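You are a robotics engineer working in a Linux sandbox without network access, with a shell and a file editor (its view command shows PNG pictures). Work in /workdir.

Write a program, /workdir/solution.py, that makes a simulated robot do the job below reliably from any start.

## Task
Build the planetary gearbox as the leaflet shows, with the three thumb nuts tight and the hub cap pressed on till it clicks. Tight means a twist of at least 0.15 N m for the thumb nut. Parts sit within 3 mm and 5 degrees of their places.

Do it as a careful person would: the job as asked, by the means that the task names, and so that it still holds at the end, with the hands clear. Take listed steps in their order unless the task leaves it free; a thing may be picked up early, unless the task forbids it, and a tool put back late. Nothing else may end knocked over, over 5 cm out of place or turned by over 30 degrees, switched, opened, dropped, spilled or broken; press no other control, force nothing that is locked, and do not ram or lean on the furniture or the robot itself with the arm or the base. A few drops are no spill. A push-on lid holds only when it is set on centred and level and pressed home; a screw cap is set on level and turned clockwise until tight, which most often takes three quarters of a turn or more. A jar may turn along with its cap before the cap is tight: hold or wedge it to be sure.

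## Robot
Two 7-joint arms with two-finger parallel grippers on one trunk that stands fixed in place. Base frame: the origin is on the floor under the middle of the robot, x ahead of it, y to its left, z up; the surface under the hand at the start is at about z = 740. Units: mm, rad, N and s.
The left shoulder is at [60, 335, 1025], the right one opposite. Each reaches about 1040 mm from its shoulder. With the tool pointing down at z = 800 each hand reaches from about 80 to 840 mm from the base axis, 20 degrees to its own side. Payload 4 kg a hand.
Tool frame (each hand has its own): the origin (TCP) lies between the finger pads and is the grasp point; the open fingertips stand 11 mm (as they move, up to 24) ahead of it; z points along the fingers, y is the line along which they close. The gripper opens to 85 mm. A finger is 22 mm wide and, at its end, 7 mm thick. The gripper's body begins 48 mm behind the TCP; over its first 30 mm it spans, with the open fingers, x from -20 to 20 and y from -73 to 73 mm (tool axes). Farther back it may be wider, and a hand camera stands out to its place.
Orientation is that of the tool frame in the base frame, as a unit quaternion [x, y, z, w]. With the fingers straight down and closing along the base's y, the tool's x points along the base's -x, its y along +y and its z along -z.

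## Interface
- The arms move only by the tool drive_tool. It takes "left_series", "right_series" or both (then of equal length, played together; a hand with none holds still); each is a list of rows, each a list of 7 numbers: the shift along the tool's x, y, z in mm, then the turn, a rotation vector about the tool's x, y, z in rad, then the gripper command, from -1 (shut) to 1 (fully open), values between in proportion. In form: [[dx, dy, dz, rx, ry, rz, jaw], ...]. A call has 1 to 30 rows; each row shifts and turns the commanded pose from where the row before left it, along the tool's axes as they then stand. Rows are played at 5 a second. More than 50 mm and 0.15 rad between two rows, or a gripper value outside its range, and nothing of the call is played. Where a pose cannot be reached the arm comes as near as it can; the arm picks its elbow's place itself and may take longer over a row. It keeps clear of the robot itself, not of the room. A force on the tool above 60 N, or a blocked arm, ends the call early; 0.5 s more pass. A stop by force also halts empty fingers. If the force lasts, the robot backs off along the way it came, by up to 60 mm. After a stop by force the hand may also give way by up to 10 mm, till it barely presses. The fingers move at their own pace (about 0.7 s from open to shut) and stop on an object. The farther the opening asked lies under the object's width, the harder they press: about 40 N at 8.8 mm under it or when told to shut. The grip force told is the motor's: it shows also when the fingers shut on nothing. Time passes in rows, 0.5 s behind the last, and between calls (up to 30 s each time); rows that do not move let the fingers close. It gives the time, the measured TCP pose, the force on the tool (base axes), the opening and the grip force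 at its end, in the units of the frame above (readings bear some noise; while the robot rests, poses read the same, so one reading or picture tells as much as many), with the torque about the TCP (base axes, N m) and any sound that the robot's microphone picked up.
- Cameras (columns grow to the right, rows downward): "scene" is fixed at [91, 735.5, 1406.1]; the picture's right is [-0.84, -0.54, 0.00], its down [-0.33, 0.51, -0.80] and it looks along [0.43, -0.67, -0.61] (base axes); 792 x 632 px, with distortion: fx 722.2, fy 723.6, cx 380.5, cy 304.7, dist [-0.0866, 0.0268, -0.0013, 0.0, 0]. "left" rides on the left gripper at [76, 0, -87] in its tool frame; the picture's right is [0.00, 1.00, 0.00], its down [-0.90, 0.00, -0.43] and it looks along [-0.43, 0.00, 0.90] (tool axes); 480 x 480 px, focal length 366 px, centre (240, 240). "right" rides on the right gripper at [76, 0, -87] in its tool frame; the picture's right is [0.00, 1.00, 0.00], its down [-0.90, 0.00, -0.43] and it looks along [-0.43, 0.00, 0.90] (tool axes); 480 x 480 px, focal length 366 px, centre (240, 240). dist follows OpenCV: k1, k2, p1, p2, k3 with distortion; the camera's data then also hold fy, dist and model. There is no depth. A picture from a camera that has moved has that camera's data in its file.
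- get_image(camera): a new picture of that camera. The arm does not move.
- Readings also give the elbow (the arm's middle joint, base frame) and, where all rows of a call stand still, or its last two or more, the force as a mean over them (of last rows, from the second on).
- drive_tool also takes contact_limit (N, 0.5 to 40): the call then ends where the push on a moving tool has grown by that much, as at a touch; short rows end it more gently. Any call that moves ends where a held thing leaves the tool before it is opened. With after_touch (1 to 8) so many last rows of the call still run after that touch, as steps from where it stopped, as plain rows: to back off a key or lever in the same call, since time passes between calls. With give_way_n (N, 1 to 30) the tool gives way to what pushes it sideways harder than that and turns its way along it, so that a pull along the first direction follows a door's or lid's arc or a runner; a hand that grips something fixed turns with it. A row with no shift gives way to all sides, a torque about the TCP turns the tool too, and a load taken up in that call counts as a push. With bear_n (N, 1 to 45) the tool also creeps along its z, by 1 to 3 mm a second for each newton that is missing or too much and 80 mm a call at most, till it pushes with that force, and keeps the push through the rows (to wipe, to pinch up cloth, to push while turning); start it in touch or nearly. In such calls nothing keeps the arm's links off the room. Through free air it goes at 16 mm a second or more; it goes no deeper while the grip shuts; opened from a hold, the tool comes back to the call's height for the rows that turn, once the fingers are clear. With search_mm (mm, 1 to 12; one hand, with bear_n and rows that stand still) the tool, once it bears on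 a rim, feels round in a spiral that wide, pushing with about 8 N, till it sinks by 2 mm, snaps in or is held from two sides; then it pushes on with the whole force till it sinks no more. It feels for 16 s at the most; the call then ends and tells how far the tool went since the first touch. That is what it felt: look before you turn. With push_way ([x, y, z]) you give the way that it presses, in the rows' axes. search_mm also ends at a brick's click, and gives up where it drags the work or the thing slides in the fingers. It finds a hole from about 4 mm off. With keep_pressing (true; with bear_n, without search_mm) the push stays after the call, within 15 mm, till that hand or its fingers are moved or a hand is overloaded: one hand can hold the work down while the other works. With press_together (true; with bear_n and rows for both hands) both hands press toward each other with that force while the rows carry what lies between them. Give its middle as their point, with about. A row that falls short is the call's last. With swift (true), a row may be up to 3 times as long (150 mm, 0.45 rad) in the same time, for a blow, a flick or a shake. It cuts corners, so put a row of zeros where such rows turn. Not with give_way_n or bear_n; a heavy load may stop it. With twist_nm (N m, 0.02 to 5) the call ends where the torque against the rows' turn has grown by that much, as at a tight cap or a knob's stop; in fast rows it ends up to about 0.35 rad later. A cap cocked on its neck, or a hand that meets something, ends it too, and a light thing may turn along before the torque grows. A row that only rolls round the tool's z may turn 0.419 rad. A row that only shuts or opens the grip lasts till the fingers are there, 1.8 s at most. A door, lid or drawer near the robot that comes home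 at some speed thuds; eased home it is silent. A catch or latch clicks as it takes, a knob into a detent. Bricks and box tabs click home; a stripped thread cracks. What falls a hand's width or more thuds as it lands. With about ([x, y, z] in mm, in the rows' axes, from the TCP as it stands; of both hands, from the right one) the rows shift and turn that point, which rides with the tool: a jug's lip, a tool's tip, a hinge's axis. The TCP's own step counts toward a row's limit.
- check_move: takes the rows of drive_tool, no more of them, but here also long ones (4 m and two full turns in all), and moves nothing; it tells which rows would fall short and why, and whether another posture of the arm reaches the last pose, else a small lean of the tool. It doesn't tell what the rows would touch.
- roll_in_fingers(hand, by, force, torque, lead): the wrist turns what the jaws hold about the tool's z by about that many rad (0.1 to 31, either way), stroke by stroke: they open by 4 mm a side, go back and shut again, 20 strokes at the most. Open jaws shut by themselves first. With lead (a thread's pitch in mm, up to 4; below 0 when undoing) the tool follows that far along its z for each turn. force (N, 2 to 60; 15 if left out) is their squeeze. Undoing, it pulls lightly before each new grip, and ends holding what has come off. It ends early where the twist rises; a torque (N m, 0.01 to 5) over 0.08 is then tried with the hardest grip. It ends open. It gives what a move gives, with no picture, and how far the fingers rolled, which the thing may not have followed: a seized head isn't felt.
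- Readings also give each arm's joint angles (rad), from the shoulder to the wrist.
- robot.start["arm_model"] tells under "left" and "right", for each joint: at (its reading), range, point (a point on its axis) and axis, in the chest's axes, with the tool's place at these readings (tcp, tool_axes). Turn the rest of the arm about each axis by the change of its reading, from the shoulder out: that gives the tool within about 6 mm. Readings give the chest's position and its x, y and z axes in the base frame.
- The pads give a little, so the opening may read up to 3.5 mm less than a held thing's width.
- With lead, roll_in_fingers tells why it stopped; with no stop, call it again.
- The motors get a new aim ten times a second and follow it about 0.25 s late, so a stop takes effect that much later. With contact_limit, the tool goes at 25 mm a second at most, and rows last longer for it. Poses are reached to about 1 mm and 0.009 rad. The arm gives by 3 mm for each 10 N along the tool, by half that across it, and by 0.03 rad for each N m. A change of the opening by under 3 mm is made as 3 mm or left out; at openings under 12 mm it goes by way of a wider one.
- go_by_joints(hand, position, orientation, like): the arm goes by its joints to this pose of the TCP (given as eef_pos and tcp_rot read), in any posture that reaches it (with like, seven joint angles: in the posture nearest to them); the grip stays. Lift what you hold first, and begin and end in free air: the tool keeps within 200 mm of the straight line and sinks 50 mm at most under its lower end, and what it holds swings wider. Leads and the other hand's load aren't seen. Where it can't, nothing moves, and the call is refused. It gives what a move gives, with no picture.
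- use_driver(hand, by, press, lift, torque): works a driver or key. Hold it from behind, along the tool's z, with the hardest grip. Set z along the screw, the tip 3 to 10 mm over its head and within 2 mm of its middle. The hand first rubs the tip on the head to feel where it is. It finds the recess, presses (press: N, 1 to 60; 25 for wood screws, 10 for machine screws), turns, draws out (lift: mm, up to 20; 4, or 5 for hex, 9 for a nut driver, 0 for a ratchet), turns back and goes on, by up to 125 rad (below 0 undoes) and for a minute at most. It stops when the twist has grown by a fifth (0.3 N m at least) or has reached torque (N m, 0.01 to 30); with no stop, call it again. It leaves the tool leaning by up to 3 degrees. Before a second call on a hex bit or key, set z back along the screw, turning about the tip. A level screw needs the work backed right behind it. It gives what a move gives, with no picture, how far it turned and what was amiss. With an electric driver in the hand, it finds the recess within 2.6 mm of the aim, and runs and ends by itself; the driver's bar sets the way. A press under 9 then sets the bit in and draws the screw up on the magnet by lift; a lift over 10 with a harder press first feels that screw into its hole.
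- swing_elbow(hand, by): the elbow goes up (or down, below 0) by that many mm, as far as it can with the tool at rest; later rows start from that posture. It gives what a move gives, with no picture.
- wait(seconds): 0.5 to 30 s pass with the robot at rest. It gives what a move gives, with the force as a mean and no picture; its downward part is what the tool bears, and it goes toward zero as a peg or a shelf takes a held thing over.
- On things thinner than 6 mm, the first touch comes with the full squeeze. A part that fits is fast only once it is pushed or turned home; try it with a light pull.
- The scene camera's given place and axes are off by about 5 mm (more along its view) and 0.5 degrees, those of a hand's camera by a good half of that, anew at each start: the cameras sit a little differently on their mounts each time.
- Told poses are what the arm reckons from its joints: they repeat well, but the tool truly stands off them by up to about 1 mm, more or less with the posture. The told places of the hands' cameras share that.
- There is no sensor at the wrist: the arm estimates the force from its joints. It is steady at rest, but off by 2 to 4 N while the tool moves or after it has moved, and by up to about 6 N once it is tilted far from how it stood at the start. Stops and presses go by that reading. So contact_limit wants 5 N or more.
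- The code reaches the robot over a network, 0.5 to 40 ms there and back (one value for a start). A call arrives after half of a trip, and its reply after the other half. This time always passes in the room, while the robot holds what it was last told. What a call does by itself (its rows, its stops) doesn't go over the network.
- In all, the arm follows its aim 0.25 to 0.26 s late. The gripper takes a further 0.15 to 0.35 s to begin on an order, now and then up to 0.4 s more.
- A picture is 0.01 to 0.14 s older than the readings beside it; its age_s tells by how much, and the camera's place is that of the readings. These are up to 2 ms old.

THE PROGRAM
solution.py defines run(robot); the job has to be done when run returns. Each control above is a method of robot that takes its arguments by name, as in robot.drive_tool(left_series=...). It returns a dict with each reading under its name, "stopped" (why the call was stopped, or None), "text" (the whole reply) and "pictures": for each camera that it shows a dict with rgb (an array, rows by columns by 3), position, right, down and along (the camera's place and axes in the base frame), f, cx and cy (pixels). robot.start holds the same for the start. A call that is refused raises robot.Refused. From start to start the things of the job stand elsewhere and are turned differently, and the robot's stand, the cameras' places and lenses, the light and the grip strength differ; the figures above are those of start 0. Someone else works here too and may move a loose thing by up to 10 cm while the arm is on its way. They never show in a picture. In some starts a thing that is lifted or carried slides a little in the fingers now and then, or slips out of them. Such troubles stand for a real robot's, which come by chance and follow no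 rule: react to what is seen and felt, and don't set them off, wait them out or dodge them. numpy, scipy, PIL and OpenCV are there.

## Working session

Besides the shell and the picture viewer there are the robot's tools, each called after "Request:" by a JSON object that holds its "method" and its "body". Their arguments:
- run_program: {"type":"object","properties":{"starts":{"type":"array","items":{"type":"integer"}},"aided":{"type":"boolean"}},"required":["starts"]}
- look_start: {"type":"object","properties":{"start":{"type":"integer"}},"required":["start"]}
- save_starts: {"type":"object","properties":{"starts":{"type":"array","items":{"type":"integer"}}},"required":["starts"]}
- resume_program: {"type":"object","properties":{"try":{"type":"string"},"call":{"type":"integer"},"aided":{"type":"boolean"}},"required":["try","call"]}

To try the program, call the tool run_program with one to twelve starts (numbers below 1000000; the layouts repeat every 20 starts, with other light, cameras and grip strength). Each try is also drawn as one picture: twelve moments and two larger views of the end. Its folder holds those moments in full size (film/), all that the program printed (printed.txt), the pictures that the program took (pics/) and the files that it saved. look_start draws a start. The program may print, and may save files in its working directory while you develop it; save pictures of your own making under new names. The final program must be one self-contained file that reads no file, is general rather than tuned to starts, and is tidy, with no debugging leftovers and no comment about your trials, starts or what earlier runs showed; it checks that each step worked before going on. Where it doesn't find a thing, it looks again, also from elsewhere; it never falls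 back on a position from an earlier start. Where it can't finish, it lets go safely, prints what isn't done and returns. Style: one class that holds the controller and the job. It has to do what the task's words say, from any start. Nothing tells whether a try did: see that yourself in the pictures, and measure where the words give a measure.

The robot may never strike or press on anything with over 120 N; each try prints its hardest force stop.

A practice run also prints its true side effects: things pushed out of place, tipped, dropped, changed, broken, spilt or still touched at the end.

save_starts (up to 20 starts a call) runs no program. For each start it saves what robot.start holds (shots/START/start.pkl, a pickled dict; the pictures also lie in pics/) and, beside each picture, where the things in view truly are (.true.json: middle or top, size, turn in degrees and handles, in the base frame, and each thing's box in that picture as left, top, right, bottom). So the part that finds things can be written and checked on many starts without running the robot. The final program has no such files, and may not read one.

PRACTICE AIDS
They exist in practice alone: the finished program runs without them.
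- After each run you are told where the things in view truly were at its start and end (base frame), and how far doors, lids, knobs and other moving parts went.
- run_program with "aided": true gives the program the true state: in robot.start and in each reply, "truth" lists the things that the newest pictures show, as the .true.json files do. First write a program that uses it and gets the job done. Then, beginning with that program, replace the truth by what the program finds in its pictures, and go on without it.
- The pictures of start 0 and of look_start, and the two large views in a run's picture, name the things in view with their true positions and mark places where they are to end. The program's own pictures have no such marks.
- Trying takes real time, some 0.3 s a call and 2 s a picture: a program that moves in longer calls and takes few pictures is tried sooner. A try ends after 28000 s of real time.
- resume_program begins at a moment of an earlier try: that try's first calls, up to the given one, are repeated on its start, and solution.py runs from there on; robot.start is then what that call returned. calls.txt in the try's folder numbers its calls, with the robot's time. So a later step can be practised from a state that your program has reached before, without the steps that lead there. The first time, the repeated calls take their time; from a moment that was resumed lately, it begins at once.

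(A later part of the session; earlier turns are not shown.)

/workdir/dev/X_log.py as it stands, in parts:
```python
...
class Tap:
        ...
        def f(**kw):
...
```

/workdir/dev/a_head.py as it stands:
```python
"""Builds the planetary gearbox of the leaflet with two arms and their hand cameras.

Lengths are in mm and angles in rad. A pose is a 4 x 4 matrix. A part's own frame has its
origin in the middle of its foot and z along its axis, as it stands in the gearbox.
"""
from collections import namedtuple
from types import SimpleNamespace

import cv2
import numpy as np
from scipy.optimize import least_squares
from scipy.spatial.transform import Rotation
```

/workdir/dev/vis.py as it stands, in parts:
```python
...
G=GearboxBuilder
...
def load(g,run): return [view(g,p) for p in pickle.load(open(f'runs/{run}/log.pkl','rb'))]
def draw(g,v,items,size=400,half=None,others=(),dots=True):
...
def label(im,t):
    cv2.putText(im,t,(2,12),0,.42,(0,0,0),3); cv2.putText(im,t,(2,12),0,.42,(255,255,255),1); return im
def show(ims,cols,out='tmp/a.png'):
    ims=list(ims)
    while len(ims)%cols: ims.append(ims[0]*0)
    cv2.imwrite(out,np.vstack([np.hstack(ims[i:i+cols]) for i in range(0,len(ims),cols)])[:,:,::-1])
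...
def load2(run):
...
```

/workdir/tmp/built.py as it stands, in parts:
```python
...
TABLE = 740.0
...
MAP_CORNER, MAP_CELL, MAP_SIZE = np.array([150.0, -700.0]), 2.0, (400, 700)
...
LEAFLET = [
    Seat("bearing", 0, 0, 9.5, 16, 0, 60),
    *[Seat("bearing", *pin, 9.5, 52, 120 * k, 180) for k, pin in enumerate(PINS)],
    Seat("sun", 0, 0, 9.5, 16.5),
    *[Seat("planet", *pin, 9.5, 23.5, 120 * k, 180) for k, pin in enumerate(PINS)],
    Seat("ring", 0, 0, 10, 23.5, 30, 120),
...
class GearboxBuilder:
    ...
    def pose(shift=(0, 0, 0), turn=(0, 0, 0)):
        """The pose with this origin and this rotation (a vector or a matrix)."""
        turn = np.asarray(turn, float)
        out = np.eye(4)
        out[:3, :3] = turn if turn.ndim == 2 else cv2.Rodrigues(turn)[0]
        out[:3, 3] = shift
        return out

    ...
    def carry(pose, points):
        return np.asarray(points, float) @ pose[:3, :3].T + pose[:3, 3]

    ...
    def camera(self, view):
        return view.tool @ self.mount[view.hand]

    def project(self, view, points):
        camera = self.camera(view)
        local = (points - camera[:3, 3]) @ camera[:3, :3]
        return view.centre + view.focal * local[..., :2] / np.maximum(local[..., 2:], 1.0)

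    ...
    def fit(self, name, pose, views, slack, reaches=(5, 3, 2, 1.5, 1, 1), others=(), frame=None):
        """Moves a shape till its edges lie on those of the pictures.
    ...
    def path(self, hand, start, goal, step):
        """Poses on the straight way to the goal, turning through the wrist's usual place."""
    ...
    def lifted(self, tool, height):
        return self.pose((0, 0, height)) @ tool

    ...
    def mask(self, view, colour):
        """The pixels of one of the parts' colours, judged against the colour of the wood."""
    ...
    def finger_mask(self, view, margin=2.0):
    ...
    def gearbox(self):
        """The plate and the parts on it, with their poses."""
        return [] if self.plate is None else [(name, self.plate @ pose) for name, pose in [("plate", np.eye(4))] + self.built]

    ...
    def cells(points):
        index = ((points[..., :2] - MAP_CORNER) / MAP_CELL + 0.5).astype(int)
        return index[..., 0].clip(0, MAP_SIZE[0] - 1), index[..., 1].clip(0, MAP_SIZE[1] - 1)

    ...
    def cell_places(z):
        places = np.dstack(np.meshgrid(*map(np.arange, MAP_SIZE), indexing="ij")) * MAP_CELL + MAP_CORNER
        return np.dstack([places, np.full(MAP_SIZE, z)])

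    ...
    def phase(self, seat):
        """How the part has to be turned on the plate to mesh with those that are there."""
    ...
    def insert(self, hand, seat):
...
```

```bash
cd /workdir; cat dev/E7.py; cut -c1-200 runs/016_start12/trace.txt | head -70; cut -c1-170 runs/020_start12/trace.txt
```

```text
def say(g, hand, tag=''):
    r = g.reading
    tr(tag, 't', r['t'], {k: v for k, v in r.items() if not k.startswith(('left', 'right', 'chest', 't', 'pic', 'stopped in'))}, r[hand + '_eef_pos'], 'T', r[hand + '_ft_torque'], 'F', r[hand + '_force'], 'w', r[hand + '_width'], r[hand + '_grasp_force'], 'turn', np.degrees(g.wrist_turn(hand, g.tool(hand))).round(1)[2], f'real {time.time() - T0:.0f}')


def run(robot):
    global T0
    T0 = time.time()
    g = Dev(robot)
    try:
        g.restore('013_start12', 13)
        seat = LEAFLET[13]
        part = g.locate(seat.name)
        holds = g.straight_holds(part)[:40]
        hold = min(holds, key=lambda h: h.cost + g.placing(h.hand, seat, np.linalg.inv(h.tool))[1])
        hand = hold.hand
        g.pick(part, hold)
        target, _ = g.placing(hand, seat, g.held.pose)
        target = target @ g.spin(1.75 - g.wrist_turn(hand, g.over(target, HOVER))[2])
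        g.reach(hand, g.over(target, HOVER))
        target = g.sight(hand, seat, target)
        g.steer(hand, g.over(target, seat.entry + 3), step=5, contact_limit=9)
        g.lower(hand, seat, target)
        say(g, hand, 'on')
        z = seat.z + g.gap(hand, target)
        g.held = None
        jaw = lambda w: w / 42.5 - 1
        def drive(rows, **o):
            g.reading = g.robot.r.drive_tool(**{hand + '_series': [list(map(float, r)) for r in rows]}, **o); g.robot.n += 1
            return g.reading['stopped']
        def see():
            nonlocal z
            v = g.look(hand); g.track_plate(v, [('nut', g.plate @ g.pose((seat.x, seat.y, z)))])
            f = max((g.fit('nut', g.plate @ g.pose((seat.x, seat.y, z - .5), (0, 0, a)), [v], (.2, .2, 1.5, .005, .005, .2), (3, 2, 1.5, 1, 1)) for a in (0, .17, .35)), key=lambda f: f.support)
            p = np.linalg.inv(g.plate) @ f.pose; z = p[2, 3]
            tr(f'   nut z {z:.2f} s{f.support:.2f} in tool', (np.linalg.inv(v.tool) @ f.pose)[:3, 3])
        shut, wide, A = jaw(22), jaw(33), 4 * np.pi / 3
        drive([[0, 0, 0, 0, 0, 0, shut]])
        for k in range(14):
            t0 = g.wrist_turn(hand, g.tool(hand))[2]
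            A = 7 * np.pi / 6 if k == 0 else 4 * np.pi / 3
            stop = drive([[0, 0, 0, 0, 0, 0, shut], [0, 0, .8, 0, 0, 0, shut]] + [[0, 0, 0, 0, 0, A / 10, shut]] * 10, twist_nm=0.3)
            say(g, hand, f'stroke {k}')
            if stop: break
            A = 4 * np.pi / 3
            drive([[0, 0, 0, 0, 0, 0, wide]] + [[0, 0, 0, 0, 0, -A / 10, wide]] * 10 + [[0, 0, 0, 0, 0, 0, wide]])
            z -= .8
            if k > 5: see()
        drive([[0, 0, 0, 0, 0, 0, wide]]); say(g, hand, 'open'); see()
        back = 0.5236 * round((g.wrist_turn(hand, g.tool(hand))[2] - .8) / 0.5236)
        drive([[0, 0, 0, 0, 0, back / 9, wide]] * 9); say(g, hand, 'back')
        g.reading = g.robot.roll_in_fingers(hand=hand, by=1.5, lead=1.25, force=15, torque=0.25); say(g, hand, 'roll')
        see()
        drive([[0, 0, 0, 0, 0, 0, jaw(12)]] * 3); say(g, hand, 'shut')
        for k in range(7):
            drive([[0, 0, 0, 0, 0, .025, jaw(12)]] + [[0, 0, 0, 0, 0, 0, jaw(12)]] * 2); say(g, hand, f'step {k}')
        drive([[0, 0, 0, 0, 0, 0, wide]]); see()
        drive([[0, 0, 0, 0, 0, 0, jaw(12)]] * 2 + [[0, 0, 2, 0, 0, 0, jaw(12)]] * 3 + [[0, 0, 0, 0, 0, 0, jaw(12)]] * 2); say(g, hand, 'pressed')
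        for k in range(7):
            drive([[0, 0, 0, 0, 0, .025, jaw(12)]] + [[0, 0, 0, 0, 0, 0, jaw(12)]] * 2); say(g, hand, f'step {k}')
        drive([[0, 0, -6, 0, 0, 0, jaw(12)], [0, 0, 0, 0, 0, 0, wide]]); see()
    finally:
        g.save()
  inspect v1 [ 307. -140.  756.] [ 305.12 -141.87  739.48] tilt 0 s0.64
  hold left cost 1.9 open 37.3 turn [ 0.  0. -2.] part in tool [-0.   -0.   29.45]
    #358 t441 drive_tool {'contact_limit': 9} pos[ 304.4 -140.2  768. ] F[0.6 0.9 0.2] w37.8 stop=None
  pick v2 True w 25.0
  held v3 shift [ 0.08  0.15 -0.05] turn [ 0.  -0.4  0.1] s0.65
  plate v3 [-0.42  0.3   0.11] [-0.   -0.01  0.03] s0.77 n258
  sight off [0.85 0.22] gap 22.1
    #363 t449 drive_tool {'contact_limit': 9} pos[562.4  -2.8 823.8] F[ 0.3  0.8 -0.5] w25.0 stop=None
    #365 t452 drive_tool {'contact_limit': 9} pos[561.9  -3.2 818.6] F[1.  1.2 1.5] w25.0 stop=stopped in row 8 (left hand): the force on the tool changed 
  lower gap 7.6 [0.35 0.17] [ 0.23 -0.02] turn [ -0.  -1. 100.]
on t 451.8 {'stopped': "stopped in row 8 (left hand): the force on the tool changed by as much as was asked; the commanded pose now lies on the row's line, as far along as the tool got"} [561.9, -3.2,
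stroke 0 t 457.7 {'stopped': None} [561.7, -3.3, 817.9] T [-0.2, 0.2, -0.08] F [2.3, 2.8, 0.5] w 25.0 16.4 turn -109.9 real 45
stroke 1 t 467.4 {'stopped': None} [561.5, -3.0, 816.7] T [0.19, -0.03, -0.03] F [-1.3, 0.5, 0.8] w 25.0 15.7 turn -109.9 real 64
stroke 2 t 479.2 {'stopped': None} [561.4, -3.3, 815.7] T [-0.15, 0.25, -0.07] F [1.4, 1.7, 0.2] w 25.0 17.6 turn -109.6 real 89
stroke 3 t 489.7 {'stopped': None} [561.5, -3.2, 815.1] T [0.26, 0.12, -0.05] F [0.1, -0.1, -0.5] w 25.0 16.0 turn -110.0 real 107
stroke 4 t 500.1 {'stopped': None} [562.0, -2.6, 814.2] T [0.06, 0.26, 0.11] F [-0.2, 0.5, -1.6] w 25.0 15.9 turn -109.8 real 128
stroke 5 t 511.9 {'stopped': None} [561.9, -2.7, 813.4] T [-0.24, 0.12, -0.02] F [-0.6, 1.5, -0.8] w 25.0 17.7 turn -109.8 real 154
stroke 6 t 523.8 {'stopped': None} [561.8, -3.1, 812.4] T [-0.01, 0.28, -0.14] F [-0.3, 0.8, 0.0] w 25.0 17.8 turn -110.0 real 180
  plate v4 [-0.77  0.62  0.27] [ 0.    0.03 -0.06] s0.71 n297
   nut z 44.59 s0.65 in tool [-0.03 -0.36 28.33]
stroke 7 t 533.3 {'stopped': None} [561.5, -2.6, 812.3] T [-0.03, 0.13, -0.14] F [0.2, 0.5, -0.2] w 25.0 16.0 turn -109.9 real 200
  plate v5 [ 0.24  0.13 -0.03] [-0.    0.02 -0.02] s0.71 n303
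   nut z 43.81 s0.63 in tool [ 0.57 -0.48 27.47]
stroke 8 t 543.5 {'stopped': None} [561.5, -3.1, 811.3] T [0.01, 0.05, -0.15] F [0.1, 0.4, -1.2] w 25.0 18.1 turn -109.8 real 224
  plate v6 [-0.52 -0.21 -0.01] [-0.    0.01  0.07] s0.71 n304
   nut z 42.94 s0.63 in tool [ 0.19 -0.48 28.15]
stroke 9 t 553.3 {'stopped': None} [561.9, -3.4, 811.2] T [-0.11, -0.02, 0.08] F [0.2, -0.8, 1.9] w 25.0 14.0 turn -109.9 real 244
  plate v7 [0.22 0.1  0.11] [-0.01  0.   -0.64] s0.70 n305
   nut z 42.77 s0.64 in tool [ 0.34 -0.14 27.12]
stroke 10 t 567.0 {'stopped': 'stopped in row 12 (left hand): the held thing left the tool; the commanded pose is now the measured one'} [561.4, -3.1, 809.8] T [0.12, 0.31, -0.06] F [1.6, 0.3, -0.3] w
open t 568.1 {'stopped': None} [561.6, -3.1, 809.7] T [0.11, 0.34, -0.04] F [1.6, 0.5, -0.1] w 32.8 0.1 turn -109.9 real 278
  plate v8 [0. 0. 0.] [-0.  0.  0.] s0.11 n218
   nut z 42.19 s0.11 in tool [ 0.04 -0.   27.1 ]
back t 570.7 {'stopped': None} [564.3, -2.8, 812.4] T [-0.3, 0.07, -0.02] F [1.4, 5.0, 1.9] w 32.4 0.0 turn 40.3 real 287
    #395 t573 roll_in_fingers {'by': 1.5, 'lead': 1.25, 'force': 15, 'torque': 0.25} pos[561.7  -2.2 810.6] F[0.8 1.2 0.5] w0.0 stop=the jaws are shut, and hold nothing
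roll t 573.3 {'stopped': 'the jaws are shut, and hold nothing', 'fingers rolled': 0.0, 'strokes': 0} [561.7, -2.2, 810.6] T [-0.09, 0.12, -0.06] F [0.8, 1.2, 0.5] w 0.0 19.8 turn 40.2 real 290
  plate v9 [0. 0. 0.] [-0.  0.  0.] s0.15 n228
   nut z 41.36 s0.07 in tool [ 0.65  0.67 28.82]
shut t 574.9 {'stopped': None} [561.7, -2.3, 810.6] T [-0.07, 0.13, -0.05] F [0.9, 1.2, 0.4] w 12.1 0.1 turn 40.2 real 291
step 0 t 576.0 {'stopped': None} [561.7, -2.3, 810.7] T [0.15, 0.21, -0.1] F [1.4, -0.6, -0.2] w 12.1 0.1 turn 38.7 real 292
step 1 t 577.2 {'stopped': None} [561.7, -2.2, 810.6] T [0.09, 0.05, 0.0] F [0.7, 0.3, -0.7] w 12.1 0.0 turn 37.4 real 293
step 2 t 578.3 {'stopped': None} [561.7, -2.2, 810.5] T [0.02, -0.02, -0.06] F [0.5, 0.9, -0.9] w 12.1 0.1 turn 36.0 real 293
step 3 t 579.4 {'stopped': None} [561.7, -2.2, 810.4] T [-0.18, 0.05, 0.03] F [0.7, 2.1, 0.2] w 12.1 0.0 turn 34.6 real 294
step 4 t 580.5 {'stopped': None} [561.6, -2.2, 810.4] T [-0.05, 0.15, 0.0] F [1.1, 1.1, 0.6] w 12.1 0.1 turn 33.3 real 295
step 5 t 581.7 {'stopped': None} [562.5, -2.4, 810.0] T [0.0, 0.1, 0.06] F [1.1, 0.3, -0.5] w 12.1 0.1 turn 31.4 real 296
step 6 t 582.8 {'stopped': None} [562.1, -2.2, 810.5] T [-0.01, 0.2, 0.08] F [1.8, 0.6, -0.7] w 12.1 0.0 turn 30.4 real 296
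  plate v10 [0. 0. 0.] [-0.  0.  0.] s0.14 n235
   nut z 40.95 s0.09 in tool [ 0.77  2.45 29.49]
pressed t 586.3 {'stopped': None} [562.6, -2.4, 804.0] T [-0.11, 0.23, -0.09] F [1.0, 1.1, 1.0] w 11.7 0.0 turn 30.0 real 301
step 0 t 587.4 {'stopped': None} [562.6, -2.5, 804.2] T [-0.22, 0.15, -0.11] F [0.9, 1.7, 1.1] w 11.7 0.0 turn 29.0 real 302
step 1 t 588.6 {'stopped': None} [562.5, -2.6, 804.0] T [-0.2, 0.32, -0.07] F [1.8, 1.9, 0.9] w 11.7 0.1 turn 27.1 real 302
step 2 t 589.7 {'stopped': None} [562.4, -2.5, 804.5] T [-0.1, -0.03, 0.0] F [-0.1, 1.6, -0.2] w 11.7 0.1 turn 25.7 real 303
step 3 t 590.8 {'stopped': None} [562.2, -2.5, 804.0] T [0.05, 0.11, -0.05] F [1.0, 0.6, -0.5] w 11.7 0.1 turn 24.5 real 304
step 4 t 591.9 {'stopped': None} [562.2, -2.4, 804.4] T [-0.02, 0.13, -0.08] F [0.4, 1.3, -1.3] w 11.7 0.0 turn 23.1 real 304
step 5 t 593.0 {'stopped': None} [562.2, -2.4, 804.4] T [-0.09, 0.24, 0.0] F [1.2, 1.5, -2.1] w 11.7 0.1 turn 21.6 real 305
step 6 t 594.2 {'stopped': None} [562.1, -2.4, 804.3] T [-0.07, 0.12, 0.02] F [0.5, 1.1, -1.5] w 11.7 0.1 turn 20.1 real 306
  plate v11 [0. 0. 0.] [-0.  0.  0.] s0.14 n243
   nut z 40.44 s0.10 in tool [ 0.46  0.92 29.63]
  plate v0 [0.05 0.31 0.04] [-0.01  0.   -0.04] s0.70 n304
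   nut z 42.93 yaw 26.3 s0.65 in tool [-0.86 -0.57 28.31]
base 0.1 [-0.3  0.9 -0.6]
push 560.4 [-4.9  2.4 39. ] [-0.82  0.78 -0.58] Q 0.06 [-0.43 -0.49 -0.29] 0.0 None None
turn 561.3 [-4.   1.9 38.5] [-0.62  0.78 -0.68] Q 0.00 [-0.46 -0.46  0.05] 0.0 None None
turn 562.3 [-3.   2.7 37.8] [-0.62  0.78 -0.68] Q -0.14 [-0.38 -0.43 -0.08] 0.0 None None
  plate v1 [-0.3   0.05 -0.2 ] [ 0.01  0.   -0.12] s0.80 n234
   nut z 43.20 yaw 11.7 s0.49 in tool [ 0.07  0.61 37.65]
turn 563.3 [-1.9  2.3 39.2] [-0.52  0.78 -0.68] Q 0.15 [-0.29 -0.42  0.11] 0.0 None None
turn 564.2 [-3.1  3.2 37.7] [-0.52  0.58 -0.68] Q 0.13 [-0.32 -0.4   0.45] 0.0 None None
  plate v2 [-0.1   0.02 -0.01] [ 0.01  0.01 -0.05] s0.81 n252
   nut z 43.41 yaw 26.0 s0.60 in tool [ 0.06  0.49 37.45]
turn 565.2 [-3.3  1.9 38. ] [-0.82 -0.42 -0.78] Q 0.13 [-0.49 -0.45  0.18] 0.0 None None
turn 566.1 [-2.4 -0.6 37.1] [-1.22 -1.52 -0.88] Q 0.14 [-0.37 -0.35  0.38] 0.0 None None
  plate v3 [ 0.08  0.01 -0.14] [0.02 0.01 0.03] s0.78 n248
   nut z 43.10 yaw 22.8 s0.69 in tool [-0.59 -1.81 37.7 ]
turn 567.1 [-4.9 -0.8 37.1] [-1.92 -2.42 -0.68] Q 0.14 [-0.45 -0.43  0.23] 0.0 None None
turn 568.0 [-5.7 -0.3 37.5] [-2.52 -3.12 -0.88] Q 0.16 [-0.26 -0.25  0.15] 0.0 None None
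  plate v4 [-0.21  0.02 -0.  ] [-0.    0.   -0.01] s0.75 n244
   nut z 43.08 yaw 22.3 s0.52 in tool [-1.82 -3.34 37.71]
turn 569.0 [-6.9 -1.2 35.4] [-2.92 -3.62 -0.88] Q 0.30 [-0.4  -0.42  0.21] 0.0 None None
turn 569.9 [-6.7 -1.3 37.8] [-4.22 -4.02 -0.78] Q 0.17 [-0.59 -0.42 -0.1 ] 0.0 None None
  plate v5 [ 0.05  0.17 -0.08] [-0.01 -0.01 -0.05] s0.74 n245
   nut z 43.31 yaw 18.7 s0.68 in tool [-3.37 -4.78 37.65]
turn 570.9 [-7.9 -2.1 39.8] [-4.92 -4.62 -0.58] Q 0.19 [-0.53 -0.45 -0.08] 0.0 None None
turn 571.8 [-8.5 -1.2 39.1] [-5.62 -5.02 -0.98] Q 0.21 [-0.4  -0.57  0.15] 0.0 None None
  plate v6 [-0.01 -0.05 -0.08] [-0.01 -0.01 -0.04] s0.72 n265
   nut z 43.34 yaw 21.9 s0.58 in tool [-5.3  -4.95 37.51]
turn 572.8 [-11.1  -0.9  38.5] [-6.12 -5.12 -0.98] Q 0.30 [-0.42 -0.22  0.07] 0.0 None None
turn 573.8 [-11.5  -1.3  39. ] [-6.42 -5.22 -0.78] Q 0.24 [-0.5 -0.1  0.1] 0.0 None None
  plate v7 [0.22 0.18 0.24] [-0.01 -0.01 -0.03] s0.74 n264
   nut z 43.41 yaw 18.8 s0.63 in tool [-7.13 -4.48 37.35]
  plate v8 [ 0.11  0.03 -0.01] [ 0.   -0.01  0.  ] s0.71 n285
   nut z 42.66 yaw 19.5 s0.63 in tool [ 0.47 -0.28 48.95]
```

```bash
cd /workdir; cut -c1-190 runs/021_start12/trace.txt; cat > tmp/t22.py <<'E'
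__import__('sys').path.insert(0,'/workdir/dev')
from vis import *
ims=[]
for r in ('013_start12','013_start7','013_start6'):
    d=pickle.load(open(f'runs/{r}/log.pkl','rb')); st=pickle.loads(d['states'][0][1])
    H=np.maximum(st['ground'],st['clutter'])-740
    im=np.dstack([np.clip(H*6,0,255),st['top_of_table']*90,np.clip((st['ground']-740)*8,0,255)]).astype(np.uint8)
    for b in st['sightings']:
        c=G.cells(b.place); cv2.circle(im,(int(c[1]),int(c[0])),3,(255,255,255),1)
    ims.append(im[::-1,::-1].copy())
    print(r,[p['tag'][1:] for p in d['log'][:18]][-1], d['plate'][:3,3], [b[:2,3] for b in d['boards']], 150+2*np.argmax(st['top_of_table'][:,100:600:100],0))
show(ims,1)
E
python3 tmp/t22.py
```

```text
  inspect v0 [ 400. -406.  756.] None
  inspect v2 [ 399. -367.  756.] [ 404.29 -364.28  749.28] tilt 0 s0.70
  hold right cost 0.3 open 60 turn [-0.  0. 15.] part in tool [ 0.    0.   58.79]
    #359 t439 drive_tool {'contact_limit': 9} pos[ 405.7 -364.7  808.5] F[-0.5  0.1  0.6] w60.5 stop=None
  pick v3 True w 49.9
  held v4 shift [-0.1   0.03 -0.07] turn [ 0.2  0.1 -0.6] s0.66
  plate v4 [ 0.16 -0.29  0.05] [0.   0.02 0.01] s0.75 n333
  sight off [ 0.49 -0.7 ] gap 39.9
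    #364 t447 drive_tool {'contact_limit': 9} pos[527.7 -10.7 836.7] F[-0.5 -1.6  0.4] w49.9 stop=None
    #368 t452 drive_tool {'contact_limit': 9} pos[528.6 -10.4 832.4] F[ 0.3 -0.6  0.7] w49.9 stop=stopped in row 6 (right hand): the force on the tool changed
  lower gap 8.8 [-0.68  0.54] [-0.01  0.48] turn [-0.  0. 22.]
 t 451.9 {'stopped': 'stopped in row 6 (right hand): the force on the tool changed by as much as was asked; the '} [528.6, -10.4, 832.4] Q 0.37 F [0.3, -0.6, 0.7] w 49.9 turn 22.4
    #369 t453 drive_tool {'bear_n': 6} pos[529.4 -10.1 832. ] F[-1.4 -0.6  6.8] w49.9 stop=None
gap 8.4 t 453.2 {} [529.4, -10.1, 832.0] Q 0.13 F [-1.4, -0.6, 6.8] w 49.9 turn 14.2
    #370 t454 drive_tool {'bear_n': 6} pos[528.5 -10.4 824.6] F[-1.   0.  -0.2] w49.9 stop=None
gap 1.0 t 454.5 {} [528.5, -10.4, 824.6] Q 0.31 F [-1.0, 0.0, -0.2] w 49.9 turn 5.5
  held v5 shift [-0.24 -0.01  0.05] turn [ 0.1 -0.4  0.2] s0.68
  plate v5 [ 0.03 -0.08 -0.05] [-0.01  0.    0.02] s0.73 n326
  sight off [-0.29  0.93] gap 1.0
  plate v6 [ 0.03  0.32 -0.05] [ 0.01 -0.02 -0.04] s0.74 n432
  review v6 [ 0.46 -0.08  1.02] r[-0.9 -0.5 -0.4] s0.73 [21.9, 24.0, 23.1, 23.1]
  inspect v8 [ 289. -314.  756.] [ 287.78 -313.88  740.14] tilt 0 s0.65
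  hold right cost 21.9 open 35 turn [-0.  0. 44.] part in tool [-0.    0.   30.62]
    #382 t471 drive_tool {'contact_limit': 9} pos[ 287.7 -313.2  770.2] F[-0.4 -1.1 -0.4] w34.7 stop=None
  pick v9 True w 21.8
  held v10 shift [ 0.07 -0.09  0.09] turn [-0.   0.3  0.1] s0.59
  plate v10 [ 0.06 -0.23  0.09] [0.01 0.01 0.03] s0.75 n333
  sight off [-0.02  1.19] gap 15.3
    #387 t478 drive_tool {'contact_limit': 9} pos[528.6  -9.1 844.5] F[ 0.9 -0.2 -0.9] w21.8 stop=None
    #389 t482 drive_tool {'contact_limit': 9} pos[528.1  -8.8 836.8] F[-1.4  0.1  6.3] w21.8 stop=None
  lower gap 0.6 [0.06 0.06] [0.21 0.48] turn [-0. -0.  4.]
 t 481.6 {} [528.1, -8.8, 836.8] Q 0.26 F [-1.4, 0.1, 6.3] w 21.8 turn 4.5
  held v11 shift [-0.13 -0.03 -0.09] turn [-0.  -0.1 -0.1] s0.70
  plate v11 [-0.26  0.06 -0.14] [ 0.01 -0.   -0.  ] s0.74 n321
  sight off [0.01 0.71] gap 0.8
  plate v12 [-0.01  0.3   0.04] [ 0.01 -0.02 -0.02] s0.74 n449
  review v12 [0.26 0.69 2.65] r[-0.2 -0.1  0. ] s0.64 [20.7, 24.1, 23.1, 22.6]
== cap on call 394 t486
    #396 t490 drive_tool {'contact_limit': 7} pos[527.6  -9.7 846. ] F[-0.3  0.3  0.8] w0.0 stop=stopped in row 7 (right hand): the force on the tool changed
touch t 489.8 {'stopped': 'stopped in row 7 (right hand): the force on the tool changed by as much as was asked; the '} [527.6, -9.7, 846.0] Q 0.16 F [-0.3, 0.3, 0.8] w 0.0 turn -0.0
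[ 0.11 -0.07  0.64]
push t 490.7 {} [528.0, -10.1, 845.8] Q 0.24 F [0.0, 0.1, 4.4] w 0.0 turn -0.0
[ 0.51 -0.47  0.44]
push t 491.6 {} [528.4, -9.6, 845.6] Q 0.18 F [-0.7, -0.7, 11.1] w 0.0 turn -0.0
[0.91 0.03 0.24]
push t 492.5 {} [528.7, -9.3, 845.4] Q 0.18 F [-1.2, -0.7, 15.7] w 0.0 turn -0.0
[1.21 0.33 0.04]
push t 493.5 {} [529.6, -8.8, 845.4] Q 0.19 F [-0.6, -0.8, 19.7] w 0.0 turn -0.0
[2.11 0.83 0.04]
push t 494.4 {} [530.0, -8.4, 845.3] Q 0.16 F [-0.4, -1.0, 22.6] w 0.0 turn -0.0
[ 2.51  1.23 -0.06]
push t 495.3 {} [530.5, -8.3, 845.3] Q 0.24 F [-1.3, -2.4, 26.6] w 0.0 turn -0.2
[ 3.01  1.33 -0.06]
push t 496.2 {} [531.1, -8.0, 844.9] Q 0.25 F [-1.2, -2.6, 31.0] w 0.0 turn -0.2
[ 3.61  1.63 -0.46]
  plate v13 [ 0.   -0.23 -0.08] [ 0.01 -0.01  0.03] s0.76 n440
  review v13 [0.03 0.85 1.61] r[-0.6 -0.  -0. ] s0.63 [21.5, 22.8, 23.9, 23.1]
013_start12 ('look_at', 'from_above', 'survey') [527.48  -9.55 740.01] [array([451.09, 240.11]), array([ 480.25, -260.95])] [248 150 150 150 150]
013_start7 ('look_at', 'from_above', 'survey') [485.82  84.75 740.18] [array([410.42, 349.62]), array([ 414.86, -176.56])] [236 150 150 150 150]
013_start6 ('look_at', 'from_above', 'survey') [523.24  -4.24 740.08] [array([434.73, 250.42]), array([ 461.25, -278.35])] [250 250 248 150 150]
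```

View /workdir/tmp/a.png

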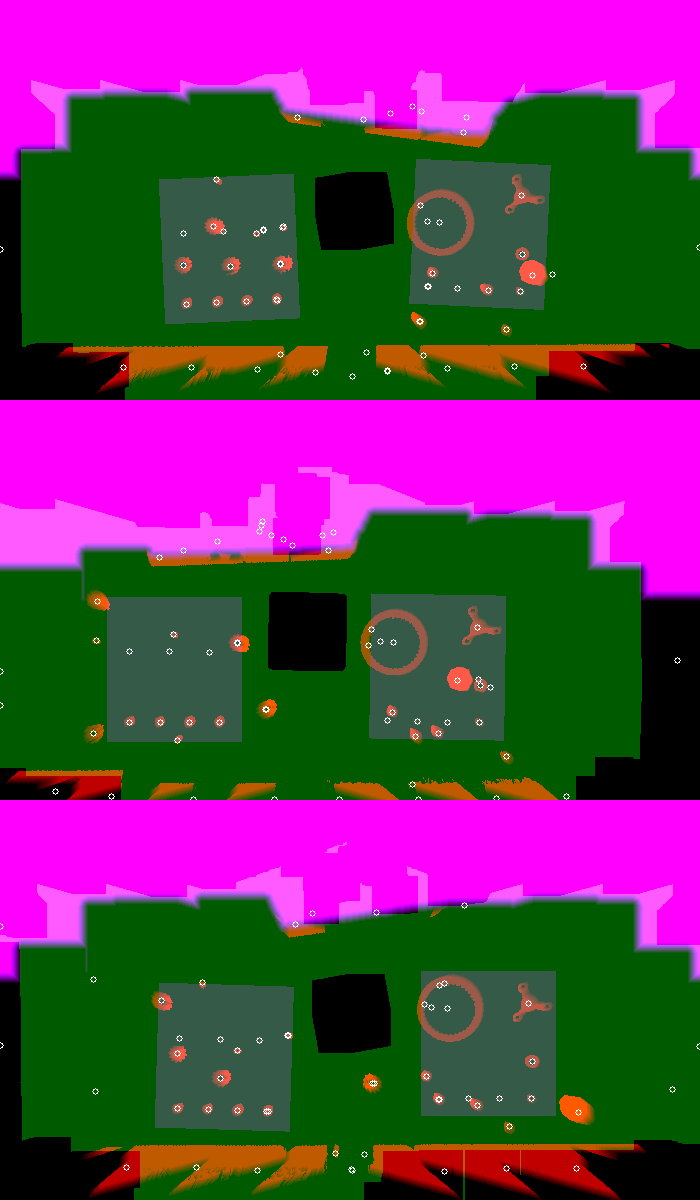

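```bash
cd /workdir; cat > tmp/t23.py <<'E'
__import__('sys').path.insert(0,'/workdir/dev')
from vis import *
ims=[]
for r in ('013_start12','013_start7','013_start6','009_start0','009_start13','009_start3'):
    g,V=load2(r)
    idx=[i for i,t in enumerate(V.tags) if 'survey' in t][:8]
    row=[]
    for i in (idx[1],idx[5]):
        v=V[i]; w=np.median(v.light[g.mask(v,'wood')>0]); rel=v.light/w
        row.append(cv2.resize(v.rgb,(240,240))); row.append(cv2.resize(cv2.applyColorMap((np.clip(np.floor(rel*10)/10,0,1)*255).astype(np.uint8),cv2.COLORMAP_JET)[:,:,::-1],(240,240),interpolation=0))
    ims+=row
show(ims,8)
for r in ('013_start12','013_start6'):
    g,V=load2(r); L=g.d['log']
    idx=[i for i,t in enumerate(V.tags) if t[1]=='review']
    for k,i in enumerate(idx):
        v=V[i]; st=pickle.loads(g.d['states'][k+1][1]); g.plate=st['plate']; g.built=st['built']
        s=LEAFLET[k+1]; T=g.plate@g.pose((s.x,s.y,s.z),(0,0,g.phase(s)))
        print(s.name,' '.join(f"{f.support:.2f}/{(f.pose-T)[2,3]:.0f}" for f in [g.fit(s.name,g.lifted(T,z),[v],(.5,.5,3,.03,.03,.1),(3,2,1.5,1,1),g.gearbox()) for z in (0,4,8,13)]))
E
python3 tmp/t23.py
```

```text
Traceback (most recent call last):
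  File "/workdir/tmp/t23.py", line 6, in <module>
    idx=[i for i,t in enumerate(V.tags) if 'survey' in t][:8]
                                           ^^^^^^^^^^^^^
ValueError: The truth value of an array with more than one element is ambiguous. Use a.any() or a.all()
```

View /workdir/tmp/a.png

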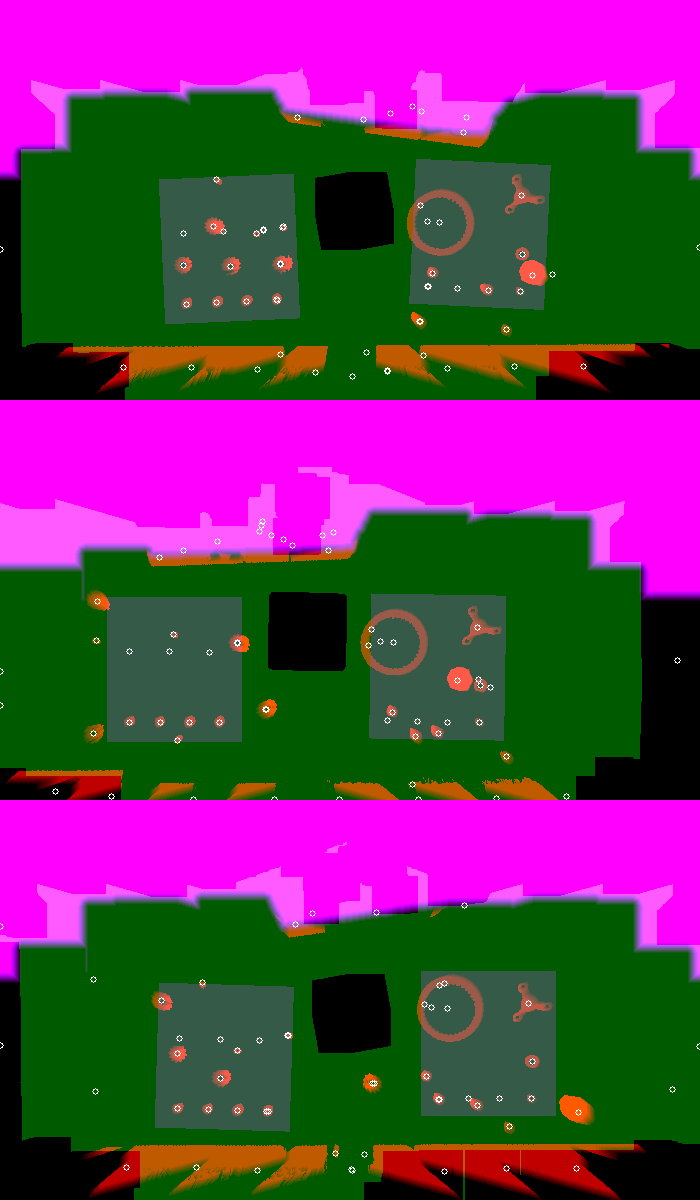

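```bash
cd /workdir; python3 - <<'E'
s=open('tmp/t23.py').read()
s=s.replace("""    idx=[i for i,t in enumerate(V.tags) if 'survey' in t][:8]""","""    idx=[i for i,t in enumerate(V.tags) if 'survey' in str(t)][:8]
    if len(idx)<6: print(r,[str(t)[:20] for t in V.tags[:20]]); idx=list(range(8))""")
open('tmp/t23.py','w').write(s)
E
python3 tmp/t23.py
```

```text
bearing 0.15/0 0.14/2 0.10/7 0.09/13
bearing 0.15/2 0.14/4 0.14/7 0.13/12
bearing 0.13/2 0.13/5 0.13/8 0.09/12
sun 0.09/-1 0.08/5 0.08/9 0.10/14
planet 0.16/2 0.13/5 0.15/7 0.09/13
planet 0.16/0 0.15/5 0.15/7 0.12/14
planet 0.14/0 0.15/4 0.15/7 0.11/14
ring 0.12/-2 0.11/4 0.10/9 0.11/12
spacer 0.52/-0 0.54/2 0.47/6 0.32/14
spacer 0.50/-3 0.42/4 0.37/8 0.33/11
spacer 0.47/-2 0.44/3 0.38/9 0.37/11
spider 0.20/-1 0.21/3 0.20/5 0.19/14
nut 0.17/0 0.17/2 0.13/9 0.16/13
bearing 0.20/1 0.18/4 0.17/7 0.13/12
bearing 0.14/1 0.15/4 0.12/7 0.12/12
bearing 0.10/2 0.10/4 0.09/7 0.07/12
sun 0.10/0 0.09/5 0.08/8 0.11/14
planet 0.16/1 0.15/5 0.14/7 0.08/14
planet 0.13/1 0.14/5 0.14/7 0.11/14
planet 0.14/1 0.14/5 0.14/7 0.11/14
ring 0.15/-2 0.13/3 0.13/9 0.14/12
spacer 0.51/-2 0.48/1 0.41/6 0.38/12
spacer 0.44/-2 0.40/3 0.36/8 0.34/12
spacer 0.52/-3 0.43/3 0.37/9 0.37/11
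spider 0.19/-1 0.20/4 0.19/5 0.18/14
nut 0.16/0 0.15/2 0.11/8 0.16/13
```

View /workdir/tmp/a.png

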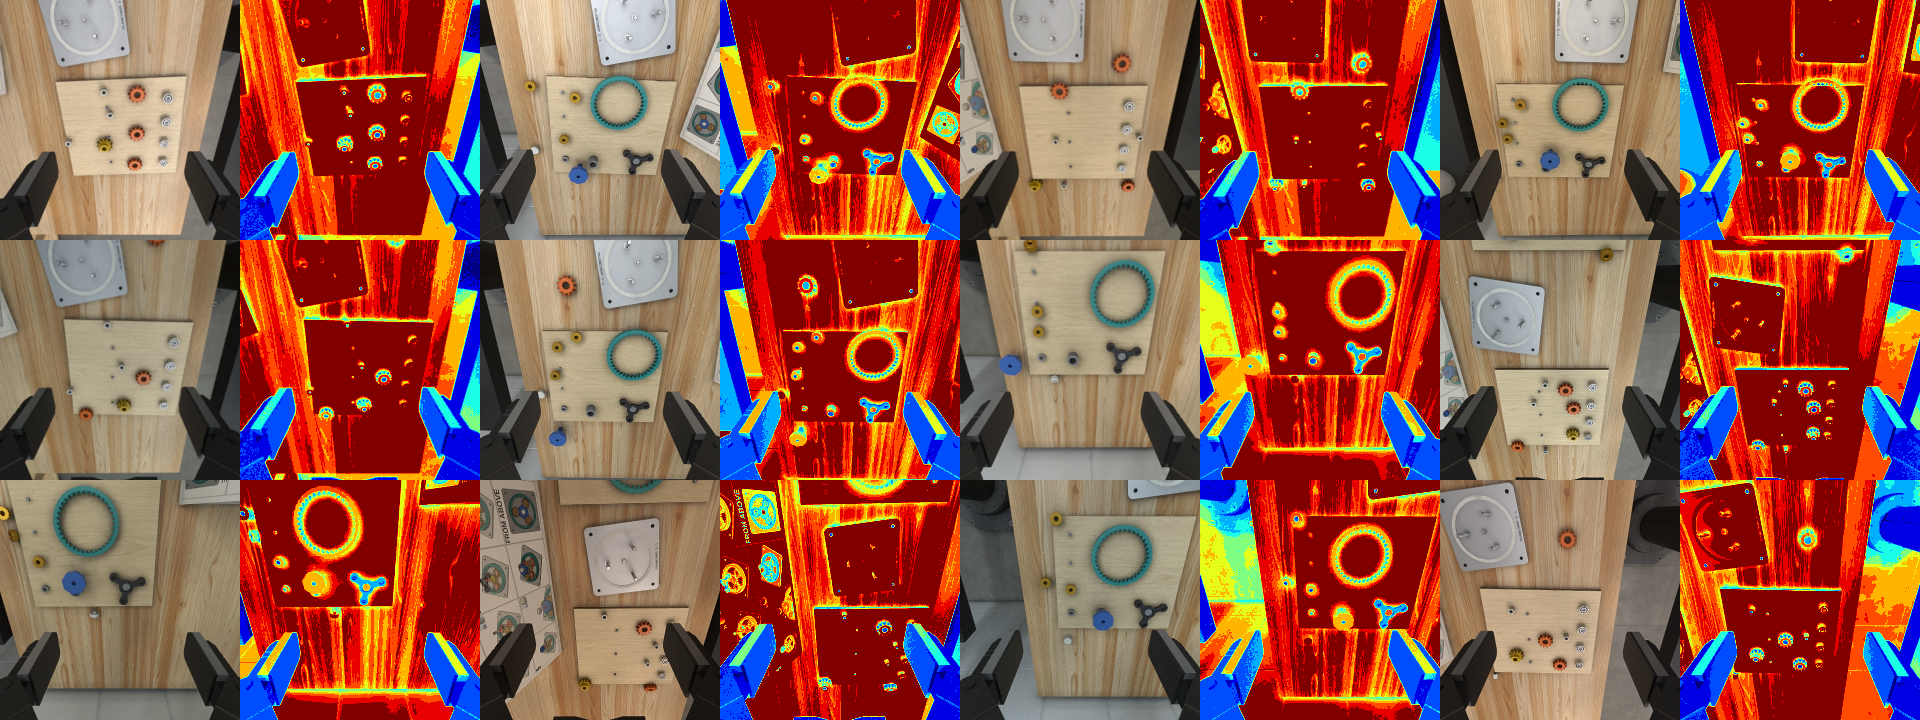

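```bash
cd /workdir; cat > tmp/t24.py <<'E'
__import__('sys').path.insert(0,'/workdir/dev')
from vis import *
ims=[]
for r in ('013_start12','013_start6'):
    g,V=load2(r); L=g.d['log']
    idx=[i for i,t in enumerate(V.tags) if t[1]=='review']
    for k in (8,11):
        v=V[idx[k]]; st=pickle.loads(g.d['states'][k+1][1]); g.plate=st['plate']
        for s in LEAFLET[9:12]:
            T=g.plate@g.pose((s.x,s.y,s.z)); eye=g.camera(v)[:3,3]-T[:3,3]
            a=np.linspace(0,6.28,40); P=g.project(v,g.carry(T,np.c_[5.8*np.cos(a),5.8*np.sin(a),18+0*a])).round().astype(int)
            ims.append(label(draw(g,v,[('spacer',T)],200,half=40,dots=False),f"{np.degrees(np.arctan2(np.hypot(*eye[:2]),eye[2])):.0f} g{g.mask(v,'grey')[P[:,1],P[:,0]].mean():.2f} l{np.percentile(v.light[P[:,1],P[:,0]],25)/np.median(v.light):.2f}"))
show(ims,6)
E
python3 tmp/t24.py
```

```text
(no output)
```

View /workdir/tmp/a.png

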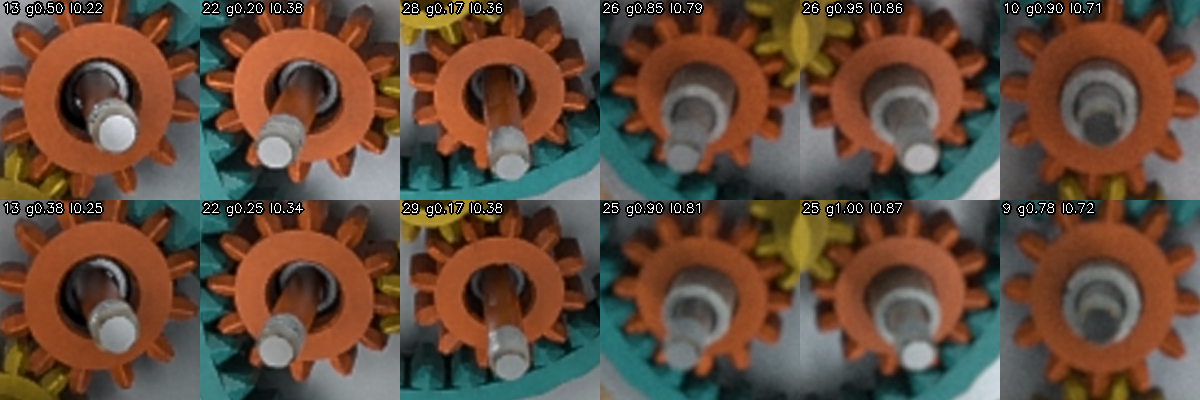

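```bash
cd /workdir; grep -rhE "fall short|in reach" runs/*/printed.txt | cut -c1-420 | awk 'NR%7==1' | head -6; grep hold runs/013_start7/trace.txt | head -5; cat > tmp/t25.py <<'E'
__import__('sys').path.insert(0,'/workdir/dev')
from vis import *
ims=[]
for r in ('013_start12','013_start7','013_start6','009_start0','009_start13','009_start3','009_start1','009_start17'):
    g,V=load2(r)
    views=[V[i] for i in range(18)]
    places=g.cell_places(TABLE); shown,seen=np.zeros(MAP_SIZE,np.float32),np.zeros(MAP_SIZE,np.float32)
    for v in views:
        grid=g.project(v,places).astype(np.float32); clear=1-g.finger_mask(v,5)
        seen+=cv2.remap(clear,grid,None,cv2.INTER_NEAREST); shown+=cv2.remap(g.mask(v,'wood')&clear&(v.light>50),grid,None,cv2.INTER_NEAREST)
    wood=shown/np.maximum(seen,1); seen=np.minimum(seen,1)
    bare=lambda size: cv2.blur(wood,size)<0.35*cv2.blur(seen,size)-1e-3
    floor=bare((151,1))&(places[...,0]<g.plate[0,3]-150); wall=bare((1,151))&~floor&(abs(places[...,1])>450)
    im=np.dstack([floor*200+(1-seen)*50,wood*150,wall*250]).astype(np.uint8)
    ims.append(cv2.resize(im[::-1,::-1],None,fx=.7,fy=.7))
    print(r,g.plate[:2,3].round(),[150+2*int(np.flatnonzero(floor[:,c]).max(initial=-1)) for c in (150,350,550)],[-700+2*int(np.flatnonzero(wall[c,:350]).max(initial=-1)) for c in (100,200)])
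show(ims,2)
E
python3 tmp/t25.py
```

```text
{'stopped': None, 'text': 'left hand would fall short: row 1, 2 (row 1: joint 7 at its end (1 is at the shoulder); short by 98.0 mm and 0.0 rad; no clear posture reaches the last pose from here)', 'left hand would fall short': 'row 1, 2 (row 1: joint 7 at its end (1 is at the shoulder); short by 98.0 mm and 0.0 rad; no clear posture reaches the last pose from here)', 'truth': [{'name': 'gearbox plate', 'centre': [448
  hold left cost 10.1 open 35 turn [ 0.  0. 15.] part in tool [-0.   -0.   25.62]
  hold left cost 11.6 open 35 turn [ 0.  0. 14.] part in tool [-0.   -0.   25.62]
  hold left cost 8.4 open 35 turn [  0.   0. -13.] part in tool [-0.   -0.   25.62]
  hold left cost 12.1 open 35 turn [ 0.  0. 41.] part in tool [-0.   -0.   25.62]
  hold left cost 0.0 open 33 turn [0. 0. 4.] part in tool [-0.  -0.  39.7]
013_start12 [527. -10.] [242, 242, 240] [-692, -692]
013_start7 [486.  85.] [192, 194, 192] [-594, -592]
013_start6 [523.  -4.] [244, 244, 242] [-690, -692]
009_start0 [608.  38.] [292, 292, 294] [-644, -644]
009_start13 [436.  44.] [194, 194, 194] [-644, -642]
009_start3 [647. -23.] [342, 342, 344] [-692, -692]
009_start1 [608.  94.] [344, 342, 342] [-592, -592]Traceback (most recent call last):
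  File "/workdir/tmp/t25.py", line 6, in <module>
    views=[V[i] for i in range(18)]
           ~^^^
  File "/workdir/dev/vis.py", line 80, in __getitem__
    p=dict(d['log'][i]); p['rgb']=cv2.imdecode(p['rgb'],1); v=g.make_view(p['hand'],p,p['tool'],p['width']); v.rgb=p['rgb']; v.tag=p['tag']; v.t=p['t']; return v
           ~~~~~~~~^^^
IndexError: list index out of range
```

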